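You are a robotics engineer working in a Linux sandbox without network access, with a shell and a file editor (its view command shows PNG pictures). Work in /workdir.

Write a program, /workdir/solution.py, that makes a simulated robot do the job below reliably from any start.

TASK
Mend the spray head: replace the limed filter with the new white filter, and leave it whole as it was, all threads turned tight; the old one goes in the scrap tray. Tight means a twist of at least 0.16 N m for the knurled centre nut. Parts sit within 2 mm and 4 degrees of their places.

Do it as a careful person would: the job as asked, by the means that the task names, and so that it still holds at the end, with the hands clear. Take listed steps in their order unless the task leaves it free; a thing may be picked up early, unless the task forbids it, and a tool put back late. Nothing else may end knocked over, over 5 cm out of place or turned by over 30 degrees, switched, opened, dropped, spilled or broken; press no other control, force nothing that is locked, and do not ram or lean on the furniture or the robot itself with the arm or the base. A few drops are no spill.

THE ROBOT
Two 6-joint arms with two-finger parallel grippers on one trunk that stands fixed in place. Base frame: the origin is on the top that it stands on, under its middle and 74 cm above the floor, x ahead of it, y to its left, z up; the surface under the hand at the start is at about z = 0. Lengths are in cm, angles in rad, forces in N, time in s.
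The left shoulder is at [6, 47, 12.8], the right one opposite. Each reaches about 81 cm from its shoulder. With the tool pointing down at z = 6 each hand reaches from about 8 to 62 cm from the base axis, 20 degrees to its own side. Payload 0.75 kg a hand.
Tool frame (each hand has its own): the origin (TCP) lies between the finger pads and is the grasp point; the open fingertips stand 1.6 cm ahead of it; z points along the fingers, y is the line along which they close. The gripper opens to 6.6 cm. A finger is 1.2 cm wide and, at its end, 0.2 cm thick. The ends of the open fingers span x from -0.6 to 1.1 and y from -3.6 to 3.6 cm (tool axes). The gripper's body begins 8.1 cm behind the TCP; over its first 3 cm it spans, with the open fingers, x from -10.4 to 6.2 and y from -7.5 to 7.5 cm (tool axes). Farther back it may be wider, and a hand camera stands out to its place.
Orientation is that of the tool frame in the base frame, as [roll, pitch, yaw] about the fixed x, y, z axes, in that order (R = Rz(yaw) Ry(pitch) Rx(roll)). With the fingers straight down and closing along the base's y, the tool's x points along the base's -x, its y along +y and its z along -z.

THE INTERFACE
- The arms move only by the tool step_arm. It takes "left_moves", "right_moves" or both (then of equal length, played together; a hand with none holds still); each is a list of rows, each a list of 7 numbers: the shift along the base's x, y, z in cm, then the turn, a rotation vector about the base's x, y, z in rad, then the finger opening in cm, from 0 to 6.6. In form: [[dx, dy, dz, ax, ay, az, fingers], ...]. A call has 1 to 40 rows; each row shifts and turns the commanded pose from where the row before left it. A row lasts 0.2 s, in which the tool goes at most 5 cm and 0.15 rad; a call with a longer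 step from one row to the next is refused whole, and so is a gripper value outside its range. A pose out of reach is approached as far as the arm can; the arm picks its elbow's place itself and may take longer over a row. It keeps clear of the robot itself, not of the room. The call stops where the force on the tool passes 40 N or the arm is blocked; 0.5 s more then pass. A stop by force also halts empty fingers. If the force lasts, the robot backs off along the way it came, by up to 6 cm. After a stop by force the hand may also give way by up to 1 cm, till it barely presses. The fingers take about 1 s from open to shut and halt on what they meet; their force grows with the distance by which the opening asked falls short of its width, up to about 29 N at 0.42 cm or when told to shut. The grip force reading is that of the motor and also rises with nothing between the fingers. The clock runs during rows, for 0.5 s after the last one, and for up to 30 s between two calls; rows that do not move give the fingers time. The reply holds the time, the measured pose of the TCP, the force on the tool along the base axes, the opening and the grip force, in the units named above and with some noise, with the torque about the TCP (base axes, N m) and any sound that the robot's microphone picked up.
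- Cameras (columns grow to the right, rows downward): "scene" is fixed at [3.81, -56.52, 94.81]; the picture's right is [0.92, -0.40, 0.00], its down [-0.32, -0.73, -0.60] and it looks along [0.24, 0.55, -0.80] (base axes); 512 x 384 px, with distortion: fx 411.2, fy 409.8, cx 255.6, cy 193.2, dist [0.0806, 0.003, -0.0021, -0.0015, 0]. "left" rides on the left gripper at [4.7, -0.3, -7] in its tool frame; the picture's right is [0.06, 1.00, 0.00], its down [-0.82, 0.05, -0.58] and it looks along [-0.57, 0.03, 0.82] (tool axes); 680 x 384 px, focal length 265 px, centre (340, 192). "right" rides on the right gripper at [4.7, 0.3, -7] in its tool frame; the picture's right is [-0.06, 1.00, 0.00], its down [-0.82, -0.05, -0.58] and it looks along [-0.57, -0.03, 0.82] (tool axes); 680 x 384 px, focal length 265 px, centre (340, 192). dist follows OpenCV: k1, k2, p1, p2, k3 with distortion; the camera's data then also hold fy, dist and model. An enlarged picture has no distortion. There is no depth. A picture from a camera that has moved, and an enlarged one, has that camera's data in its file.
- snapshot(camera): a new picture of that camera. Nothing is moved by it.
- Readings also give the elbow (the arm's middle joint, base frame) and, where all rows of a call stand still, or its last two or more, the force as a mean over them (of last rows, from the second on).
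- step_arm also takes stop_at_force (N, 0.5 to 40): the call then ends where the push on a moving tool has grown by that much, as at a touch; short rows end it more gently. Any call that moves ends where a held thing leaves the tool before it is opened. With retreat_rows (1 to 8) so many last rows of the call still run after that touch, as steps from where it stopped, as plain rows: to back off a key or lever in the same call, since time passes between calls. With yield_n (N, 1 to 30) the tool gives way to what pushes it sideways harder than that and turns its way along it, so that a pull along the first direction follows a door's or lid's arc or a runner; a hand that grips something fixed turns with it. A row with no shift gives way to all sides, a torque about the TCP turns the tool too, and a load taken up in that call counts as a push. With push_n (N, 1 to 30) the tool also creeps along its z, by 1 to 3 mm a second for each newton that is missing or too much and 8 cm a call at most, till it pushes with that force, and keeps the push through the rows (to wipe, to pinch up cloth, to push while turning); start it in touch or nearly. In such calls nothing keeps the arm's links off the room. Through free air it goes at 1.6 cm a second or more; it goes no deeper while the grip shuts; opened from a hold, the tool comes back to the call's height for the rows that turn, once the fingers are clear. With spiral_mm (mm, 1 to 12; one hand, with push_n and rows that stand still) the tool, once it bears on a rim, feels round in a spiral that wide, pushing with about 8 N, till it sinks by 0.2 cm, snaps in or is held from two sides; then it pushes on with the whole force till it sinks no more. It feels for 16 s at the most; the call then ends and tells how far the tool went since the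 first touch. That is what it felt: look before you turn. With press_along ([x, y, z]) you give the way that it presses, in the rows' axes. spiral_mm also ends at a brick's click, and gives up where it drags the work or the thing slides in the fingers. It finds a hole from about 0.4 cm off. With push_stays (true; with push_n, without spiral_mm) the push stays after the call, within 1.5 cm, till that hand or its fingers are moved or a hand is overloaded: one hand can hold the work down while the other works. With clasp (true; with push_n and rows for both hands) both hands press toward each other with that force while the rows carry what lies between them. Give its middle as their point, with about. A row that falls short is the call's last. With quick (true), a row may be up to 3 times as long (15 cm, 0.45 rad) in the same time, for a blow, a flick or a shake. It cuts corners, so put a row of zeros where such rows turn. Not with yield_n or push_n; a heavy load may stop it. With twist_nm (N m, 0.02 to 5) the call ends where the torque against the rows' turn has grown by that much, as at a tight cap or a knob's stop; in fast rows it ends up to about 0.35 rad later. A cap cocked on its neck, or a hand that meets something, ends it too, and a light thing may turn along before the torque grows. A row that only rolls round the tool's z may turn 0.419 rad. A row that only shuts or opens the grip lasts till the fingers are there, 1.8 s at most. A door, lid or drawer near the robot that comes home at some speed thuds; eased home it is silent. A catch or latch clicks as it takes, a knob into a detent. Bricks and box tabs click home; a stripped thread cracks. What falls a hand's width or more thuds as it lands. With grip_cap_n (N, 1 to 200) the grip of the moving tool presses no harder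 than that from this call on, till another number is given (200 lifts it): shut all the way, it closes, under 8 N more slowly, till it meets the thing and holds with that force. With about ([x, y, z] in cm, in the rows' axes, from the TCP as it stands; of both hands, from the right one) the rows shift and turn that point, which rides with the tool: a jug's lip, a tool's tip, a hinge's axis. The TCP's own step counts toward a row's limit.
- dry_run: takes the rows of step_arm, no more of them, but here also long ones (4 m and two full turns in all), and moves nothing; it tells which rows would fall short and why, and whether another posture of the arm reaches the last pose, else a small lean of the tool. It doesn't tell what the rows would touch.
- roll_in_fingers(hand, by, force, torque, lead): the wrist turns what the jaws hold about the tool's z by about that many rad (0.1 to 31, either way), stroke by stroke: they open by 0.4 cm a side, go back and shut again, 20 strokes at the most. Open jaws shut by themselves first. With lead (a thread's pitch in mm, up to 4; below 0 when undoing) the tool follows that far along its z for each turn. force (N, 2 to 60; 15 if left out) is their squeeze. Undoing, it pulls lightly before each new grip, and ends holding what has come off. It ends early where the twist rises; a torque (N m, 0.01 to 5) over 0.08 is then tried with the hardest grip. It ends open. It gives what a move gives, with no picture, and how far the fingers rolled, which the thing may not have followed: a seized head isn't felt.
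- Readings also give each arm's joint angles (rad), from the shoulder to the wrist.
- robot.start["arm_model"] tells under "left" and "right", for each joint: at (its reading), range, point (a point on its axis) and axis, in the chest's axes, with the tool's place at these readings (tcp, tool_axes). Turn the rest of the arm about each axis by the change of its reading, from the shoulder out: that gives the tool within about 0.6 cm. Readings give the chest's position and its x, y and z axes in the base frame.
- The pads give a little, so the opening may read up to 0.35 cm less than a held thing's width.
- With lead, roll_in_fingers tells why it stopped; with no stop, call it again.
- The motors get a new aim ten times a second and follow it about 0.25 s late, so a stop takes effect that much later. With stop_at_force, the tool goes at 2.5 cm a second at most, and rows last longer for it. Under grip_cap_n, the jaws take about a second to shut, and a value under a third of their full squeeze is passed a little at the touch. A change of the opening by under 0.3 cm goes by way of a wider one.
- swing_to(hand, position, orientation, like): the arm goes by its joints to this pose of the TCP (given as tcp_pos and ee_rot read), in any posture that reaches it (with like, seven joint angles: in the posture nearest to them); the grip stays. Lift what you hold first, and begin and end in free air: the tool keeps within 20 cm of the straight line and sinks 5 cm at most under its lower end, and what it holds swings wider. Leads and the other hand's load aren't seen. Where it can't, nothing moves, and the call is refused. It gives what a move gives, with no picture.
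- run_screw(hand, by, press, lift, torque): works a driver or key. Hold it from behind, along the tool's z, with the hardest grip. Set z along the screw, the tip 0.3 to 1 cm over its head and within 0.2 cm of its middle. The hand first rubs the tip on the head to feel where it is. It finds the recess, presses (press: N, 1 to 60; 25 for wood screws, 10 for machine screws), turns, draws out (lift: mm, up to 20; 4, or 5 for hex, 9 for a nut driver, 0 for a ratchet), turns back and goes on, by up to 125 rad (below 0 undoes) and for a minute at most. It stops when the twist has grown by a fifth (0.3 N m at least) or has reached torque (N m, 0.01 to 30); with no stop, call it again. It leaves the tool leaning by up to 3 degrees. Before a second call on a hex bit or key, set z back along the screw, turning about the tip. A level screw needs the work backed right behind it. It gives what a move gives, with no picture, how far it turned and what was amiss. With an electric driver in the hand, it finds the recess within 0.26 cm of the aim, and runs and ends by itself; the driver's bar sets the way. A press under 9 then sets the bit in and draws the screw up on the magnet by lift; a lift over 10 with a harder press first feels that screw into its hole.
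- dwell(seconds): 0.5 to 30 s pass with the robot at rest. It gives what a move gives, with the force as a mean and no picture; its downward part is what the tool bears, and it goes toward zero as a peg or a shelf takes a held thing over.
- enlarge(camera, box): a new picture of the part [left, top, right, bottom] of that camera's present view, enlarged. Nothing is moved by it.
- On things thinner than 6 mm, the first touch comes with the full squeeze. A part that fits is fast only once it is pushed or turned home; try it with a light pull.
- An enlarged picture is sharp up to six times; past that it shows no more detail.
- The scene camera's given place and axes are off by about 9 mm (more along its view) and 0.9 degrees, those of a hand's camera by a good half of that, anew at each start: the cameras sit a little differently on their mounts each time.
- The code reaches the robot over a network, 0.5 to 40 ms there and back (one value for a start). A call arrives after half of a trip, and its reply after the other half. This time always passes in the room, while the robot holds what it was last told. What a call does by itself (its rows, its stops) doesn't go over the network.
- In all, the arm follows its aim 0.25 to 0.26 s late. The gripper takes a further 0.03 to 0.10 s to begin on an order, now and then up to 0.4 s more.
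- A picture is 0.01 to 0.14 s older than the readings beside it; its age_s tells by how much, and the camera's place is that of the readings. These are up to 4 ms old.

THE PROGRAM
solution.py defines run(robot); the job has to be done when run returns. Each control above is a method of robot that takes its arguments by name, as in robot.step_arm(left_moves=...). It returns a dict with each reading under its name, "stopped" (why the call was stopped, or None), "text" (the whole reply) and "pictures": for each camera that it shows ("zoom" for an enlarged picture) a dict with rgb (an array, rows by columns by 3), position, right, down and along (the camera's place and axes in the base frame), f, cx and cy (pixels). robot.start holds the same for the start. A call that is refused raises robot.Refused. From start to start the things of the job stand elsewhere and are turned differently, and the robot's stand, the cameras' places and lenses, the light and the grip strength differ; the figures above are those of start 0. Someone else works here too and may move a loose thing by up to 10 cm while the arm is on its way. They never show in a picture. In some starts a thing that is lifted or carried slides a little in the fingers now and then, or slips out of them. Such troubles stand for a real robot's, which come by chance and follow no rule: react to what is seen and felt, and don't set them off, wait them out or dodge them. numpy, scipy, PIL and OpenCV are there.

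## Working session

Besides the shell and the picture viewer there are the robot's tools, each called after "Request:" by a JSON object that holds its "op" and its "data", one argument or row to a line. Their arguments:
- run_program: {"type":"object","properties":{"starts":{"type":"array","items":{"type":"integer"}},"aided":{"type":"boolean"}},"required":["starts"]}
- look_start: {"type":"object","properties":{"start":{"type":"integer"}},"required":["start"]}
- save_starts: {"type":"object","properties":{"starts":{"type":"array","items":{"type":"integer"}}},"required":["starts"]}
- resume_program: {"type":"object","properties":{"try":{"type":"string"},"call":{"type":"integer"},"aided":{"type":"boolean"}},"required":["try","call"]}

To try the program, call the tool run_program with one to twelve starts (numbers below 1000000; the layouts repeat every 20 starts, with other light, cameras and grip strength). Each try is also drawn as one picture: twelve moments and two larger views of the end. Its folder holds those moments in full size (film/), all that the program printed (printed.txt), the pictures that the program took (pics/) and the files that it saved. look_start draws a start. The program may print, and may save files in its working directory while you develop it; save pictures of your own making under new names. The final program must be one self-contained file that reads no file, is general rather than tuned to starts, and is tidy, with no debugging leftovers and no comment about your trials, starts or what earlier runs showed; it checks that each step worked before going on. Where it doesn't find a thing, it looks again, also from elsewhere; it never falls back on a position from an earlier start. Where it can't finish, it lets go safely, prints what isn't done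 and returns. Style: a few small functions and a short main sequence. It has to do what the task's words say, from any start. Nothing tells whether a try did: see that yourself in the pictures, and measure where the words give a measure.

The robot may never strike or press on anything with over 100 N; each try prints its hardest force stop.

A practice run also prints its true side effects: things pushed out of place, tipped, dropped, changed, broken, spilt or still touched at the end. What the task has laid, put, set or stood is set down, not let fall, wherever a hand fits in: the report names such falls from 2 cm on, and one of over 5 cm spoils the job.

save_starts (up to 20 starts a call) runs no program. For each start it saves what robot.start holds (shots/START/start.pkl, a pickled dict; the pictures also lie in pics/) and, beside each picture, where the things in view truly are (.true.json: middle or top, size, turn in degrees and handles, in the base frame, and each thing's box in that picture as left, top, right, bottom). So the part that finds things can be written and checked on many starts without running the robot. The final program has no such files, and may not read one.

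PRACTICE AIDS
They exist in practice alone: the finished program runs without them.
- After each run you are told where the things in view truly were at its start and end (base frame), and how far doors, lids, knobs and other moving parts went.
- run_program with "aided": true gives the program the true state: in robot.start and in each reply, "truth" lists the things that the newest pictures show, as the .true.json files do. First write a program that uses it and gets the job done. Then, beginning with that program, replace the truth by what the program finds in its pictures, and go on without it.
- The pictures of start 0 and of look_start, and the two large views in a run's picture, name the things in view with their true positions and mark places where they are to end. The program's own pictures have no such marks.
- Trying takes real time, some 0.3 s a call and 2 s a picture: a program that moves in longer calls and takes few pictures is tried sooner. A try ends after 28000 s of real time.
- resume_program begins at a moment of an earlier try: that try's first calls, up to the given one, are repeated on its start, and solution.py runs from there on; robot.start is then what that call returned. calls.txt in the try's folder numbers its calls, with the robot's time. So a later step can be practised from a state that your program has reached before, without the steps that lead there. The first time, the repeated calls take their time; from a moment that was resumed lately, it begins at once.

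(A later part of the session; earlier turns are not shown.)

```bash
cd /workdir && cat dev/build.sh && wc -l src/*.py && cat src/a_base.py src/b_vision.py
```

```text
#!/bin/bash
cd /workdir; cat src/*.py > solution.py
[ "$1" = final ] || cat dev/hooks.py >> solution.py
[ -n "$2" ] && cat "$2" >> solution.py
python3 -c "exec(open('solution.py').read())" && rm -f log.txt; wc -l solution.py
   79 src/a_base.py
  224 src/b_vision.py
  255 src/c_arm.py
  201 src/d_bench.py
  476 src/e_job.py
 1235 total
"""Mend the spray head: take it apart, swap the filter, and screw it together again.

Lengths are in cm, angles in rad. Poses are in the base frame, with the table top at z = 0.
"""
from contextlib import suppress
from functools import cached_property, partial
from itertools import chain

import cv2
import numpy as np
from scipy.ndimage import binary_opening
from scipy.optimize import least_squares
from scipy.spatial.transform import Rotation

UP = np.array([0.0, 0.0, 1.0])

# Lower and upper limits of brightness, blueness and greenness, against those of the table.
WOOD = ((-0.5, -0.2, -0.22), (0.35, 0.17, 0.17))
WHITE = ((0.0, 0.25, 0.1), (2, 0.85, 0.8))
GREY = ((-3, 0.2, 0.12), (2, 0.95, 0.75))
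DARK_GREY = ((-3, 0.2, 0.12), (0.1, 0.95, 0.75))
TAN = ((-0.8, 0.03, 0.08), (0.5, 0.33, 0.5))
RED = ((-2, -2, -3), (0.3, 0.0, -0.6))
BLUE = ((-1.2, 0.85, 0.6), (1, 3, 3))
CYAN = ((-1.1, 1.0, 0.95), (1, 3, 3))

# The colour, the height and the range of area of the scrap tray, as seen from above.
TRAY, PART_OF_TRAY = (RED, 1.5, (70, 220)), (RED, 1.5, (20, 220))
LEAFLET_HALF, LEAFLET_SLOPE = 21.0, 1.96
CELL = 0.5
FINGER_X, FINGER_TIP, WIDE_OPEN = 0.27, 1.6, 6.6
PINCH = np.array([FINGER_X, 0, 1.1])
TILT_BACK, TILT_AHEAD = 0.58, -0.87
CARRY, SURVEY = 18.5, 25.0
STUD_TOP, TRAY_FLOOR = 13.0, 0.4
THREAD, RISE_PER_RAD = 37.0, 0.02


class Stuck(Exception):
    """A step that did not work."""


def turn(vector):
    return Rotation.from_rotvec(vector).as_matrix()


def turn_between(start, end):
    return Rotation.from_matrix(end @ start.T).as_rotvec()


def down(yaw, tilt=0.0):
    """Tool axes with the fingers down; a tilt above 0 swings them back, about the line along which they close."""
    return turn(UP * yaw) @ np.diag([-1.0, 1.0, -1.0]) @ turn([0, tilt, 0])


def yaw_of(axes):
    return np.arctan2(-axes[1, 0], -axes[0, 0])


def at(place, z):
    return np.asarray(place, float) * [1, 1, 0] + UP * z


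def apart(a, b):
    """Distance in the table's plane."""
    return np.linalg.norm(np.asarray(a)[..., :2] - np.asarray(b)[..., :2], axis=-1)


def lattice(centre, reach, steps):
    lines = [c + s * np.arange(-int(r / s), int(r / s) + 1) for c, r, s in zip(centre, reach, steps)]
    return np.stack(np.meshgrid(*lines, indexing='ij'), -1)


def grid(centre, reach, steps):
    """Points round centre; reach is the half extent along each axis."""
    return lattice(centre, reach, steps).reshape(-1, 3)


BENCH = lattice((22, 0, 0), (30, 50, 0), (CELL, CELL, 1))[:, :, 0]

# ---------------------------------------------------------------- pictures

class View:
    """A picture and the pose of its camera."""

    def __init__(self, picture, position, axes):
        self.rgb, self.position, self.axes = picture['rgb'], position, axes
        self.f, self.middle = picture['f'], np.array([picture['cx'], picture['cy']]) - 0.5
        self.barrel = picture['dist'][0] if 'dist' in picture else 0.0

    @cached_property
    def tone(self):
        """Brightness, blueness and greenness, against those of the table."""
        red, green, blue = cv2.split(np.log(cv2.GaussianBlur(self.rgb.astype(np.float32), (0, 0), 0.9) + 12))
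        tone = cv2.merge([(red + green + blue) / 3, blue - red, 2 * (green - red)])
        some = tone[::4, ::4].reshape(-1, 3)
        wood = some[(some[:, 0] > 4.4) & (some[:, 1] < -0.36) & (some[:, 2] > -0.9)]
        return tone - (np.median(wood, 0) if len(wood) else np.float32([4.9, -0.6, -0.45]))

    def enlarged(self, robot, camera, centre, radius):
        """A new picture from this pose that shows a ball round centre as large as it fits."""
        size = np.array(self.rgb.shape[1::-1])
        half = size / 2 * np.clip(2 * radius * self.scale(centre) / size[1], 1 / 6, 1)
        middle = np.clip(self.pixels(centre), half, size - half)
        box = [round(edge) for edge in (*(middle - half), *(middle + half))]
        return View(robot.enlarge(camera=camera, box=box)['pictures']['zoom'], self.position, self.axes)

    def pixels(self, points):
        local = (points - self.position) @ self.axes
        flat = local[..., :2] / np.maximum(local[..., 2:], 0.1)
        if self.barrel:
            flat = flat * (1 + self.barrel * np.minimum((flat ** 2).sum(-1, keepdims=True), 1))
        return flat * self.f + self.middle

    def scale(self, points):
        """Pixels per cm at these points."""
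        return self.f / np.maximum((points - self.position) @ self.axes[:, 2], 0.1)

    def sample(self, pixels):
        """Colours at pixels of shape (rows, columns, 2); NaN off the picture."""
        return np.concatenate([
            cv2.remap(self.tone, chunk.astype(np.float32), None, cv2.INTER_LINEAR, borderValue=(np.nan,) * 3)
            for chunk in np.array_split(pixels, 1 + len(pixels) // 30000)])

    def colours(self, points):
        return self.sample(self.pixels(points))


def axes_of(picture):
    return np.stack([picture['right'], picture['down'], picture['along']], 1)


def coloured(colours, limits):
    return ((colours > limits[0]) & (colours < limits[1])).all(-1)


def circle(radius, z=0.0, count=48):
    """An outline: rows of a point and the direction of the edge there."""
    angle = np.linspace(0, 2 * np.pi, count, endpoint=False)
    spoke = np.c_[np.cos(angle), np.sin(angle), 0 * angle]
    return np.hstack([radius * spoke + UP * z, np.cross(UP, spoke)])


def line(start, way, count=12):
    share = np.linspace(0.15, 0.85, count)[:, None]
    return np.hstack([start + share * way, np.tile(way / np.linalg.norm(way), (count, 1))])


def placed(outline, centre, axes=np.eye(3)):
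    return np.hstack([outline[:, :3] @ axes.T + centre, outline[:, 3:] @ axes.T])


def across(view, outline):
    """For each point of an outline, the direction across it in the picture."""
    along = view.pixels(outline[:, :3] + 0.01 * outline[:, 3:]) - view.pixels(outline[:, :3])
    return along[:, ::-1] * [1, -1] / np.linalg.norm(along, axis=1, keepdims=True)


def contrast(a, b):
    """Hue counts most: chrome sides mirror the table, and only top faces differ from it in hue."""
    return np.nan_to_num(np.linalg.norm((a - b) * [0.5, 1, 1], axis=-1))


def best_places(view, outline, centres, width, count):
    """Of many places for an outline, some distinct ones that put most of it on edges."""
    scores = []
    for chunk in np.array_split(centres, 1 + len(centres) // 2000):
        pixels = view.pixels(chunk[:, None] + outline[:, :3])
        aside = across(view, placed(outline, chunk[0])) * max(1.5, width * view.scale(chunk[0]))
        scores.append(np.tanh(contrast(view.sample(pixels + aside), view.sample(pixels - aside)) / 0.25).mean(1))
    centres = centres[np.argsort(-np.concatenate(scores))]
    for _ in range(count):
        if len(centres):
            yield centres[0]
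            centres = centres[np.linalg.norm(centres - centres[0], axis=1) > 3 * width]


class Edges:
    """The picture's strongest edge beside each point of an outline."""

    def __init__(self, view, outline, reach):
        pixels = view.pixels(outline[:, :3])
        self.across, self.scale = across(view, outline), view.scale(outline[:, :3])
        offsets = np.linspace(-1, 1, 29) * np.maximum(reach * self.scale, 2.5)[:, None]
        track = pixels[:, None] + offsets[..., None] * self.across[:, None]
        step = contrast(view.sample(track + self.across[:, None]), view.sample(track - self.across[:, None]))
        best = (step * np.exp(-np.linspace(-1, 1, 29) ** 2)).argmax(1, keepdims=True)
        height = np.take_along_axis(step, best, 1)
        peak = np.maximum(step - height / 2, 0) * (np.abs(offsets - np.take_along_axis(offsets, best, 1)) < 2.5)
        self.found = pixels + self.across * ((peak * offsets).sum(1) / (peak.sum(1) + 1e-9))[:, None]
        self.weight = np.clip(height[:, 0] / 0.05 - 0.5, 0, 1)

    def misses(self, pixels):
        """How far, in cm, these pixels lie off the edges."""
        return ((pixels - self.found) * self.across).sum(1) / self.scale


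def fit_outline(view, outline, centre, slack):
    """Shift and turn an outline onto the picture's edges; slack is how free each of the six ways is.

    Returns its centre, its axes and the share of it that lies on edges.
    """
    def pose(change):
        return placed(outline, centre + change[:3], turn(change[3:]))

    def misses(change):
        off = edges.misses(view.pixels(pose(change)[:, :3])) / np.maximum(0.02, 0.5 / edges.scale)
        return np.r_[edges.weight * off / (1 + off ** 2) ** 0.4, change / slack]

    change = np.zeros(6)
    for reach in (0.2, 0.14, 0.1, 0.08):
        edges = Edges(view, pose(change), reach)
        change = least_squares(misses, change, x_scale=slack, max_nfev=20).x
    near = np.abs(edges.misses(view.pixels(pose(change)[:, :3]))) < np.maximum(0.04, 0.8 / edges.scale)
    return centre + change[:3], turn(change[3:]), np.mean(near * edges.weight)


def find_face(view, part, guess, reach, lean=0.02, allowed=None, any_colour=False):
    """The middle and the axes of a part's top face within reach (x, y, z) of guess, or None."""
    step = max(0.1, 1 / view.scale(guess), reach[0] / 150)
    centres = grid(guess, reach, (step, step, 0.025 * np.linalg.norm(guess - view.position)))
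    if not any_colour:
        centres = centres[coloured(view.colours(centres[:, None] + part.face), part.colour).mean(1) > 0.6]
    if allowed:
        centres = centres[allowed(view, part, centres)]
    if len(centres):
        fits = [fit_outline(view, part.outline, centre, (1, 1, reach[2] / 2 + 0.01, lean, lean, 1e-4))
                for centre in best_places(view, part.outline[::2], centres, 0.8 * step, 4)]
        centre, axes, share = max(fits, key=lambda fit: fit[2])
        if share > (0.75 if any_colour else part.least_share):
            return centre, axes
    return None


def find_near(*search):
    """find_face within a small reach: where glare hides the part's colour, a clear outline will do."""
    return find_face(*search) or find_face(*search, any_colour=True)


def side_outline(part, yaw, towards):
    """The outline of a part that lies with its axis along yaw, seen from the given direction."""
    axis = turn(UP * yaw)[:, 0]
    side = np.cross(axis, towards) / np.linalg.norm(np.cross(axis, towards))
    rims = np.vstack([circle(part.radius, end * part.height / 2, 32) for end in (-1, 1)])
    flanks = [line(np.array([0, way * part.radius, -part.height / 2]), UP * part.height, 8) for way in (-1, 1)]
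    return placed(np.vstack([rims[rims[:, 0] > 0.1], *flanks]), 0, np.c_[np.cross(side, axis), side, axis])


def find_lying(view, part, guess, reach):
    """The middle of a part that lies on its side within reach of guess, and the yaw of its axis; or None."""
    centres, fits = grid(guess, (reach, reach, 0), (0.12, 0.12, 1)), []
    centres = centres[coloured(view.colours(centres[:, None] + UP * part.radius), part.flank)[:, 0]]
    for yaw in np.arange(16) * np.pi / 16 if len(centres) else ():
        outline = side_outline(part, yaw, view.position - guess)
        start, = best_places(view, outline, centres, 0.1, 1)
        centre, axes, share = fit_outline(view, outline, start, (1, 1, 0.2, 1e-4, 1e-4, 0.1))
        fits.append((share, *centre, yaw + yaw_of(-axes)))
    share, *centre, yaw = max(fits, default=(0, 0))
    return (np.array(centre), yaw) if share > 0.62 else None


def find_patches(view, colour, z, area):
    """The feet of the patches of a colour at height z over the bench whose areas lie in a range, largest first."""
    cells = at(BENCH, z)
    mask = binary_opening(coloured(view.colours(cells), colour), np.ones((2, 2))).astype(np.uint8)
    bridge = 7 if area[0] > 10 else 3
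    count, labels = cv2.connectedComponents(cv2.dilate(mask, np.ones((bridge, bridge), np.uint8)))
    patches = sorted((cells[(labels == label) & (mask > 0)] for label in range(count)), key=len, reverse=True)
    return [at(patch.mean(0), 0) for patch in patches if area[0] < len(patch) * CELL ** 2 < area[1]]


def find_leaflet(view):
    """The middle of the leaflet's foot and its axes, x being the way it leans back; None if it isn't seen."""
    def whiteness(points):
        colours = view.colours(feet[:, None] + points @ axes.T)
        return np.mean(1.0 * coloured(colours, WHITE) - coloured(colours, WOOD), 1)

    along = np.linspace(-1, 1, 15) * (LEAFLET_HALF - 1)
    paper = np.array([(0.5, y, 0.5 * LEAFLET_SLOPE) for y in along])
    front = np.array([(-0.8, y, 0) for y in along])
    ends = np.array([(0.2, y * (LEAFLET_HALF + 1.5), 0) for y in (-1, 1)])
    feet = grid((40, 10, 0), (20, 33, 0), (0.5, 1.5, 1))
    found = []
    for yaw in np.arange(-0.6, 0.61, 0.04):
        axes = turn(UP * yaw)
        score = np.minimum(whiteness(paper), -whiteness(front)) - 0.8 * np.maximum(whiteness(ends), -0.2)
        found.append((score.max(), feet[score.argmax()], axes))
    score, foot, axes = max(found, key=lambda entry: entry[0])
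    return (foot, axes) if score > 0.4 else None


def find_fingers(view, opening):
    """How far the fingertips seem shifted in a view that is given in the tool's frame, or None."""
    lines = []
    for side in (-1, 1):
        corner = np.array([FINGER_X + 0.52, side * opening / 2, FINGER_TIP])
        width = np.array([-1.04, 0, 0])
        lines += [line(corner, width), line(corner + width, np.array([-0.35, 0, -2])),
                  line(corner - [0, side * 0.08, 0], np.array([0.44, side * 0.77, -2]))]
    outline = np.vstack(lines)
    guess, = best_places(view, outline[::3], grid((0, 0, 0), (1.5, 1.3, 1.9), (0.11, 0.11, 0.11)), 0.09, 1)
    shift, _, share = fit_outline(view, outline, guess, (1, 1, 1, 0.003, 0.003, 0.003))
    return shift if share > 0.75 else None
```

```bash
cd /workdir && cat src/c_arm.py src/d_bench.py
```

```text
# ---------------------------------------------------------------- arms

class Chain:
    """The kinematics of an arm's six joints."""

    JOINTS = [0, 1, 3, 4, 5, 6]

    def __init__(self, start, hand):
        model, chest = start['arm_model'][hand], np.array(start['chest position'])
        self.zero, points, axes = (np.array(model[key])[self.JOINTS] for key in ('at', 'point', 'axis'))
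        self.points, self.axes = points + chest, axes / np.linalg.norm(axes, axis=1, keepdims=True)
        self.tcp = model['tcp'] + chest
        self.tool = Rotation.from_matrix(np.transpose(model['tool_axes'])).as_matrix()
        self.roll_sense = np.sign(self.axes[5] @ self.tool[:, 2])

    def pose(self, angles):
        """The TCP, the tool's axes and the Jacobian."""
        rotation, shift, points, axes = np.eye(3), np.zeros(3), [], []
        for point, axis, step in zip(self.points, self.axes, turn(self.axes * (angles - self.zero)[:, None])):
            points.append(rotation @ point + shift)
            axes.append(rotation @ axis)
            rotation, shift = rotation @ step, shift + rotation @ (point - step @ point)
        tcp = rotation @ self.tcp + shift
        return tcp, rotation @ self.tool, np.hstack([np.cross(axes, tcp - points), axes]).T

    def solve(self, place, axes, angles):
        """The joint angles for a pose, in the posture of the given ones."""
        for _ in range(80):
            tcp, tool, jacobian = self.pose(angles)
            change = np.linalg.solve(jacobian, np.r_[place - tcp, turn_between(tool, axes)])
            angles = angles + change / max(1, np.abs(change[:5]).max() / 0.2)
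            if np.abs(change).max() < 1e-6:
                return np.r_[angles[:5], (angles[5] + np.pi) % (2 * np.pi) - np.pi]
        raise Stuck('a place is out of reach')


class Arm:
    """An arm with its camera. tcp and axes are its readings, corrected by the calibration."""

    # How far each joint sags and how far friction holds it back; the shoulder's share of both grows with the reach.
    SAG, FRICTION, PER_CM = np.array([[0, -1, -7, 0, 0, 0], [3, 0, 7.5, 1, 3.5, 2.5], [0, 0.42, 0, 0, 0, 0]]) * 1e-3
    ROLL_LIMIT = 2.85

    def __init__(self, robot, hand):
        self.robot, self.hand, self.chain = robot, hand, Chain(robot.start, hand)
        self.shoulder = self.chain.points[1]
        self.offsets, self.rise, self.sag, self.calibrated = np.zeros(6), 0.0, self.SAG, False
        self.opening, self.held = WIDE_OPEN, None
        self.read(robot.start)
        self.picture = robot.start['pictures'][hand]
        self.lens = (self.picture['position'] - self.tcp) @ self.axes
        self.lens_axes = self.axes.T @ axes_of(self.picture)
        self.reset_aim()

    def read(self, reply):
        place, turned, self.posture, self.gap, force, torque = (reply[f'{self.hand}_{name}'] for name in (
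            'tcp_pos', 'ee_rot', 'joint angles', 'finger_gap', 'contact_force', 'wrist_torque'))
        self.measured = np.array(place), Rotation.from_euler('xyz', turned).as_matrix()
        self.angles = self.chain.solve(*self.measured, np.array(self.posture)[Chain.JOINTS])
        self.lift, self.twist = force[2], torque[2]
        self.tcp, self.axes = self.true_pose(self.angles)

    def reset_aim(self):
        """Rows start from the commanded pose, which stops change: set it to a known one. Only in free air."""
        self.aim = self.measured
        place, turned = self.aim[0].tolist(), Rotation.from_matrix(self.aim[1]).as_euler('xyz').tolist()
        with suppress(self.robot.Refused):
            self.read(self.robot.swing_to(hand=self.hand, position=place, orientation=turned, like=list(self.posture)))

    def true_pose(self, angles):
        tcp, axes, _ = self.chain.pose(angles + self.offsets)
        return tcp + UP * self.rise, axes

    def look(self, centre, radius):
        view = View(self.picture, self.tcp + self.axes @ self.lens, self.axes @ self.lens_axes)
        return view.enlarged(self.robot, self.hand, centre, radius)

    def look_in_hand(self, centre, radius):
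        """A view that is given in the tool's frame."""
        return View(self.picture, self.lens, self.lens_axes).enlarged(self.robot, self.hand, centre, radius)

    def find_lens(self):
        """Tell from the open fingers where the camera sits on its mount."""
        shift = find_fingers(self.look_in_hand(UP * FINGER_TIP, 4.5), self.gap)
        if shift is not None:
            self.lens = self.lens - shift
        return shift is not None

    def calibrate(self, sightings):
        """Fit the joints' offsets and the camera's tilt to sightings of marks on one thing, and return its place.

        A sighting is the joint angles, the mark in the tool's frame, and the mark from the thing's place on the table.
        """
        def misses(values):
            self.offsets, self.rise = values[:6], values[6]
            found = []
            for angles, seen, mark in sightings:
                tcp, axes = self.true_pose(angles)
                ray = seen - self.lens
                off = seen + np.cross(values[7:10], seen - tip) - (mark + [*values[10:], 0] - tcp) @ axes
                found.append((off - 0.8 * ray * (off @ ray) / (ray @ ray)) * 12 / np.linalg.norm(ray))
            return np.concatenate(found)

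        def costs(values):
            off = misses(values)
            return np.r_[off / 0.03, values / spread, (self.true_pose(self.angles)[0] - self.measured[0]) / 0.4]

        tip = UP * FINGER_TIP
        spread = np.array([0.04, 0.03, 0.03, 0.06, 0.06, 0.06, 0.4, 0.007, 0.007, 0.007, 100, 100])
        values = least_squares(costs, np.zeros(12), x_scale=spread).x
        if np.abs(misses(values)).max() > 0.15:
            self.offsets, self.rise = np.zeros(6), 0.0
            raise Stuck('the pictures of the calibration disagree')
        swing = turn(values[7:10])
        self.lens, self.lens_axes = tip + swing @ (self.lens - tip), swing @ self.lens_axes
        self.tcp, self.axes = self.true_pose(self.angles)
        self.calibrated = True
        return np.array([*values[10:], 0])

    def send(self, rows, **options):
        """Play rows of shift and turn. Returns whether they were stopped short."""
        for first in range(0, len(rows), 40):
            chunk = np.array(rows[first:first + 40], float)
            moves = [[*row, self.opening] for row in chunk.tolist()]
            reply = self.robot.step_arm(**{f'{self.hand}_moves': moves}, **options)
            self.read(reply)
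            for row in chunk:
                self.aim = self.aim[0] + row[:3], turn(row[3:]) @ self.aim[1]
            if reply['stopped']:
                self.aim = self.measured
            if self.held and (self.gap < 2 * self.held.radius - 0.7 or 'left the tool' in str(reply['stopped'])):
                part, self.held = self.held, None
                part.foot = at(self.tcp, 0)
                raise Stuck(f'the {part.name} is not in the fingers')
            if reply['stopped']:
                return True
        return False

    def nearest(self, place):
        """The place, or the nearest one at its height that the hand reaches pointing down."""
        reach = np.sqrt(59.2 ** 2 - (place[2] + 20 - self.shoulder[2]) ** 2)
        return at(self.shoulder + (place - self.shoulder) * min(1, reach / apart(place, self.shoulder)), place[2])

    def heading(self, place):
        return np.arctan2(*(place - self.shoulder)[1::-1])

    def turns_to(self, place, yaw):
        """Whether the wrist's roll reaches this yaw at that place."""
        return abs((yaw - self.heading(place) + np.pi) % (2 * np.pi) - np.pi) < self.ROLL_LIMIT - 0.2

    def move(self, place, axes, speed=3.0):
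        """Go straight toward a pose. Each joint is aimed past its goal by its sag and its friction."""
        before, aimed = self.angles, self.chain.solve(*self.aim, self.angles)
        goal = self.chain.solve(self.nearest(place) - UP * self.rise, axes, before + self.offsets) - self.offsets
        need = goal - before
        way = np.sign(need) * (np.abs(need) > 0.0015)
        weight = self.PER_CM * apart(place, self.shoulder)
        sag, friction = self.sag - weight, self.FRICTION + weight
        lead = way * sag + 0.8 * friction
        lead = np.where(np.abs(need) < 0.05, np.maximum(lead, way * (aimed - before)), lead)
        command = np.where(way, goal + way * lead, aimed)
        self.aim_at(command, speed)
        free = (way * (self.angles - before) > 0.004) & (np.abs(goal - self.angles) < 0.03) & (abs(self.lift) < 6)
        lesson = 0.4 * free * (command - self.angles - way * friction - sag)
        self.sag = np.clip(self.sag + lesson, self.SAG - 0.015, self.SAG + 0.015)

    def aim_at(self, command, speed):
        """Bring the commanded pose to that of these joint angles."""
        def turns(count):
            axes = [self.chain.pose(angles)[1] for angles in np.linspace(aimed, command, count + 1)]
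            return [turn_between(a, b) for a, b in zip(axes, axes[1:])]

        aimed, shift = self.chain.solve(*self.aim, self.angles), self.chain.pose(command)[0] - self.aim[0]
        count = int(max(np.linalg.norm(shift) / speed, np.linalg.norm(turns(4), axis=1).sum() / 0.135)) + 1
        if self.send([np.r_[shift / count, step] for step in turns(count)]):
            raise Stuck(f'the {self.hand} arm was stopped on its way')

    def ease(self):
        """Aim the joints where they are, so that no push is left in them."""
        self.aim_at(self.angles + self.sag - self.PER_CM * apart(self.tcp, self.shoulder), 1)

    def settle(self, place, axes, within=0.08, speed=2.5):
        """Move until the hand is over the place, and about at its height."""
        goal = self.nearest(place)
        for _ in range(6):
            askew = np.linalg.norm(turn_between(self.axes, axes))
            if max(apart(self.tcp, goal), abs(self.tcp[2] - goal[2]) / 2, 7 * askew) < within:
                return
            self.move(place, axes, speed)

    def lower(self, place, axes):
        """Creep down to a place. Returns whether something held the hand up before it got there."""
        free = self.lift
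        for _ in range(int((self.tcp[2] - place[2]) / 0.4) + 4):
            if self.tcp[2] < place[2] + 0.08:
                return False
            self.move(at(place, max(place[2], self.tcp[2] - 0.55)), axes, 0.4)
            if self.lift > max(free, 1.5) + 4.5:
                break
        return self.tcp[2] > place[2] + 0.08

    def feel_in(self):
        """Feel round with a light push until the held part sinks into its place."""
        self.send([np.zeros(6)] * 2, push_n=8, spiral_mm=3)

    def comes_off(self):
        """Pull lightly. Returns whether the held part follows."""
        height = self.tcp[2]
        self.move(self.tcp + UP * 0.7, self.axes, 0.3)
        return self.tcp[2] > height + 0.4

    def rise_to(self, z):
        """Go straight up; slowly at first, where a part may still be on the stud."""
        place, axes = self.tcp, self.axes
        if place[2] < z - 1:
            self.move(place + UP * min(2, z - place[2]), axes, 0.7)
            self.move(at(place, z), axes, 2.5)
            self.reset_aim()

    def travel(self, place, yaw):
        """Go to a place by way of the carrying height, in a bow round the post."""
        if apart(self.tcp, place) > 1.5 or abs(yaw - yaw_of(self.axes)) > 0.2:
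            self.rise_to(CARRY)
            for point, heading in ((self.tcp, yaw_of(self.axes)), (place, yaw)):
                if np.hypot(*point[:2]) < 16:
                    self.move(at(point * 17 / np.hypot(*point[:2]), max(CARRY, point[2])), down(heading))
        self.move(at(place, max(CARRY, place[2])), down(yaw))

    def park(self):
        self.travel(at(self.shoulder + [22, 0, 0], SURVEY + 2), 0)

    def spin(self, angle, rate=0.41, **options):
        """Roll the wrist within its range; above 0 is clockwise from above. Returns how far, and if stopped."""
        before = self.angles[5] * self.chain.roll_sense
        angle = np.clip(angle, -self.ROLL_LIMIT - before, self.ROLL_LIMIT - before)
        count = int(abs(angle) / rate) + 1
        stopped = self.send([np.r_[0, 0, 0, self.aim[1][:, 2] * angle / count]] * count, **options)
        return self.angles[5] * self.chain.roll_sense - before, stopped

    def open(self, opening=WIDE_OPEN):
        if self.held and abs(self.lift) > 4:
            self.ease()
        self.held, self.opening = None, min(opening, WIDE_OPEN)
        self.send([np.zeros(6)])

    def grip(self, part):
        self.ease()
        self.opening = 0.0
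        self.send([np.zeros(6)])
        if not -0.45 < self.gap - 2 * part.radius < 0.25:
            self.open(part.opening(1))
            raise Stuck(f'the fingers did not close on the {part.name}')
        self.held = part


# ---------------------------------------------------------------- the bench

class Part:
    """A ring-shaped part. seat is the height of its foot in the head, grip that of the TCP over its foot."""

    def __init__(self, name, colour, radius, bore, height, seat=0.0, grip=0.0):
        self.name, self.colour, self.radius, self.bore = name, colour, radius, bore
        self.height, self.seat, self.grip = height, seat, grip
        self.flank = TAN if colour is TAN else GREY
        self.outline = np.vstack([circle(radius)] + [circle(bore, count=24)] * (bore > 0))
        self.least_share = 0.55
        self.face = circle((radius + bore) / 2, count=12)[:, :3]
        self.foot, self.bias = None, np.zeros(3)
        self.lying, self.yaw, self.blocked_yaws = False, 0.0, []

    @property
    def top(self):
        return self.foot + UP * self.height

    def opening(self, spare):
        return min(2 * self.radius + spare, WIDE_OPEN)


def gripper_points(opening):
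    """Points on the underside of the gripper, in the tool's frame."""
    fingers = [(np.clip(x, -2.5, 2.5), side * (opening / 2 + y), FINGER_TIP - h)
               for h in (0, 0.6, 1.2, 1.8, 2.4, 3, 4, 5, 6, 7.5) for side in (-1, 1)
               for x in (-0.3 - 0.22 * h, FINGER_X, 0.85 + 0.25 * h) for y in (0, 0.25 + 0.39 * h)]
    rail = grid((0, 0, -8.1), (2.3, 7.5, 0), (2.3, 1.5, 1))
    housing = grid((-6.4, 0, -9.0), (4, 2.5, 0), (2, 1.25, 1))
    camera = grid((4.7, 0, -7.0), (1.5, 1.3, 0), (1.5, 1.3, 1))
    return np.vstack([fingers, rail, housing, camera])


class Bench:
    """Where things are, and where the hands and the parts have room."""

    # The vice's base, tabs, jaws, spindle and handle: x and y range from the head's axis, and height.
    VICE = [(-3.5, 3.5, -5, 5, 1.5), (-1.1, 1.1, -7.3, 7.3, 0.8), (-3, 3, -2.6, 2.6, 4.6),
            (3, 5.9, -0.5, 0.5, 3.9), (5.2, 5.75, -3.1, 3.1, 3.6)]
    SCREWS = np.array([(0, -6.19, 0.8), (0, 6.19, 0.8)])

    def __init__(self, robot):
        self.robot = robot
        self.arms = [Arm(robot, 'left'), Arm(robot, 'right')]
        self.nut = Part('nut', GREY, 1.31, 0.425, 1.4, 11.8, 1.95)
        self.rose = Part('rose', DARK_GREY, 2.68, 0.55, 1.4, 10.4, 2.3)
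        self.shell = Part('shell', GREY, 2.65, 2.36, 3.0, 7.8, 2.7)
        self.old = Part('limed filter', TAN, 1.63, 0.535, 2.5, 7.8, 2.75)
        self.new = Part('new filter', CYAN, 1.63, 0.535, 2.5, 7.8, 2.75)
        self.new.bias = self.old.bias
        self.parts = [self.nut, self.rose, self.shell, self.old, self.new]
        self.crown = Part('spray head', GREY, 1.31, 0.425, 1.4, 11.8)
        self.crown.outline = np.vstack([self.nut.outline, circle(self.rose.radius, -1.4)])
        self.crown.least_share = 0.45
        self.head = self.tray = self.leaflet = self.overview = None
        self.blocked_spots = []
        picture = robot.start['pictures']['scene']
        self.scene = View(picture, np.array(picture['position']), axes_of(picture))

    @property
    def main(self):
        """The arm that works on the head."""
        return self.arms[0]

    def look(self, centre, radius):
        return self.scene.enlarged(self.robot, 'scene', centre, radius)

    def clear_for(self, arm):
        """Park the other arm."""
        for other in self.arms:
            if other is not arm and abs(other.tcp[1] - other.shoulder[1]) > 5:
                other.park()

    def arm_for(self, place):
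        nearer = min(self.arms, key=lambda arm: apart(arm.shoulder, place))
        return self.main if apart(self.main.shoulder, place) < 56 else nearer

    def others(self, part):
        return [other for other in self.parts if other is not part and other.foot is not None]

    def in_reach(self, place):
        """Whether a hand gets to a place without going behind the post, near the wall or across the leaflet."""
        way = np.linspace(self.head, place, 12) + UP * 14
        return (13 < apart(self.arm_for(place).shoulder, place) < 58 and -2 < place[0] < self.head[0] + 22
                and self.before_leaflet(way).min() > 0)

    def hover(self, place, z=CARRY, yaw=0):
        """Bring a hand over a place, or as near as the post allows, and return its arm."""
        arm = self.arm_for(place)
        self.clear_for(arm)
        arm.opening = WIDE_OPEN
        arm.travel(at(place * max(1, 11 / np.hypot(*place[:2])), z), yaw)
        return arm

    def views(self, around):
        """One view after the other: from the scene camera, then from the hands over all the bench."""
        for centre, radius in ((at(around, 0), 16), (np.array([22.0, 0, 0]), 40)):
            self.clear_for(None)
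            yield self.look(centre, radius)
        stations = [np.array([x, y, 0]) for y in (-38, -22, -6, 6, 22, 38) for x in (12, 22, 32)]
        for station in sorted(stations, key=lambda place: apart(place, around)):
            for yaw in (0, self.arm_for(station).heading(station)):
                yield self.hover(station, SURVEY, yaw).look(station, 100)

    def unexplained(self, view, part, points):
        """Which points are seen neither against another round thing nor against the leaflet with its drawings."""
        rounds = [other.top for other in self.others(part)]
        free = np.all([apart(view.pixels(points), view.pixels(middle)) > 1.3 * view.scale(middle)
                       for middle in (*rounds, self.head + UP * 8, *(self.head + self.SCREWS))], 0)
        for share in np.linspace(0, 0.7, 15):
            free &= self.before_leaflet(points + share * (view.position - points)) > 0
        return free

    def before_leaflet(self, points):
        if self.leaflet is None:
            return np.full(points.shape[:-1], np.inf)
        x, y, z = np.moveaxis((points - self.leaflet[0]) @ self.leaflet[1], -1, 0)
        return np.max([z / LEAFLET_SLOPE - x - 0.7, np.abs(y) - LEAFLET_HALF - 2, z - 27.5], 0)

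    def on_head(self, part):
        return apart(part.foot, self.head) < 1 and part.foot[2] > 5

    def room(self, points, but=None):
        """For each point, the room between it and all things but one."""
        def over(aside, top):
            return np.maximum(aside, z - top)

        x, y, z = np.moveaxis(points - self.head, -1, 0)
        gaps = [over(np.max([x0 - x, x - x1, y0 - y, y - y1], 0), top) for x0, x1, y0, y1, top in self.VICE]
        rounds = [(self.head, 2.8, 8.3), (self.head, 1.3, STUD_TOP), ((0, 0), 5.2, 11), ((0, 0), 3.2, 100)]
        rounds += [(part.foot, part.radius, part.top[2]) for part in self.others(but)]
        rounds += [(spot, 3, 3) for spot in self.blocked_spots]
        gaps += [over(apart(points, centre) - radius, top) for centre, radius, top in rounds]
        if self.tray is not None:
            gaps.append(over(np.abs(apart(points, self.tray) - 6.3) - 1.5, 3.3))
        return np.min([*gaps, self.before_leaflet(points)], 0)

    def best_yaw(self, arm, part, place, opening):
        """The yaw that leaves most room to the gripper holding a part at this place, and that room."""
        yaws = np.array([yaw for yaw in np.arange(-31, 32) * 0.1 if arm.turns_to(place, yaw)])
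        points = gripper_points(opening) - [FINGER_X, 0, 0]
        room = self.room(place + np.array([points @ down(yaw).T for yaw in yaws]), part).min(1)
        for yaw in part.blocked_yaws:
            room -= 2 * (np.abs(yaws - yaw) < 0.45)
        as_set_down = (np.abs(yaws - part.yaw) < 0.05) & (room > 0.8)
        best = np.argmax(np.minimum(room, 2.5) - 0.08 * np.abs(yaws) + as_set_down)
        return yaws[best], room[best]

    def plan_grip(self, arm, part):
        """The yaw, the opening and the TCP's height over the part's foot for taking it."""
        plans = []
        for spare, grip in ((1.6, part.grip), (0.8, part.grip), (0.8, part.height + 0.9)):
            opening = part.opening(spare)
            yaw, room = self.best_yaw(arm, part, part.foot + UP * grip, opening)
            if self.on_head(part) or room > 0.6:
                return 0.0 if self.on_head(part) else yaw, opening, grip
            plans.append((room, yaw, opening, grip))
        return max(plans)[1:]

    def way_out(self, part):
        """The sideways shift that frees a part from what overhangs it."""
        shifts = np.vstack([np.zeros(3), circle(1.5, count=12)[:, :3]])
        room = self.room(part.foot + shifts[:, None] + circle(part.radius, 0.5)[:, :3], part).min(1)
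        return shifts[0] if room[0] > 0.5 or self.on_head(part) else shifts[room.argmax()]

    def spots(self, arms, reach):
        spots = BENCH[::3, ::3].reshape(-1, 3)
        for arm in arms:
            spots = spots[(apart(spots, arm.shoulder) > 25) & (apart(spots, arm.shoulder) < reach)]
        return spots[(spots[:, 0] > 8) & (apart(spots, self.tray) > 8)]

    def tilted_room(self, part, place, yaw, tilt):
        return self.room(place + (gripper_points(part.opening(1.4)) - PINCH) @ down(yaw, tilt).T, part).min()

    def turning_place(self, arm, part):
        """A place and a yaw with room to tilt the gripper both ways; aslant to the arm, to keep its wrist bent."""
        def merit(pose):
            room = min(self.tilted_room(part, pose[0] + UP, pose[1], tilt) for tilt in (TILT_BACK, TILT_AHEAD))
            return min(room, 3.5) - 0.05 * apart(pose[0], self.head)

        swings = (-1.5, -0.8, 0.8, 1.5)
        return max(((spot, arm.heading(spot) + swing) for spot in self.spots([arm], 45) for swing in swings), key=merit)

    def free_spot(self, part, arms):
        """A place near the head where these arms can set the part down and take it up again."""
        spots = self.spots(arms, 53)
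        ring = circle(part.radius, 0.5, 12)[:, :3]
        points = gripper_points(part.opening(1.6)) - [0, 0, part.grip]
        room = np.max([self.room(spots[:, None] + points @ down(yaw).T, part).min(1) - 0.2 * abs(yaw)
                       for yaw in np.arange(-3, 4) * 0.8], 0)
        room = np.minimum(room, self.room(spots[:, None] + ring, part).min(1) - 1)
        score = np.minimum(room, 3.5) - 0.06 * apart(spots, self.head)
        score += 0.5 * coloured(self.overview.colours(spots[:, None] + 1.5 * ring * [1, 1, 0]), WOOD).mean(1)
        if len(arms) == 1:
            score -= 1.5 * np.all([apart(spots, arm.shoulder) < 59 for arm in self.arms], 0)
        if room[score.argmax()] < 0.3:
            raise Stuck(f'there is no room to set the {part.name} down')
        return spots[score.argmax()]
```

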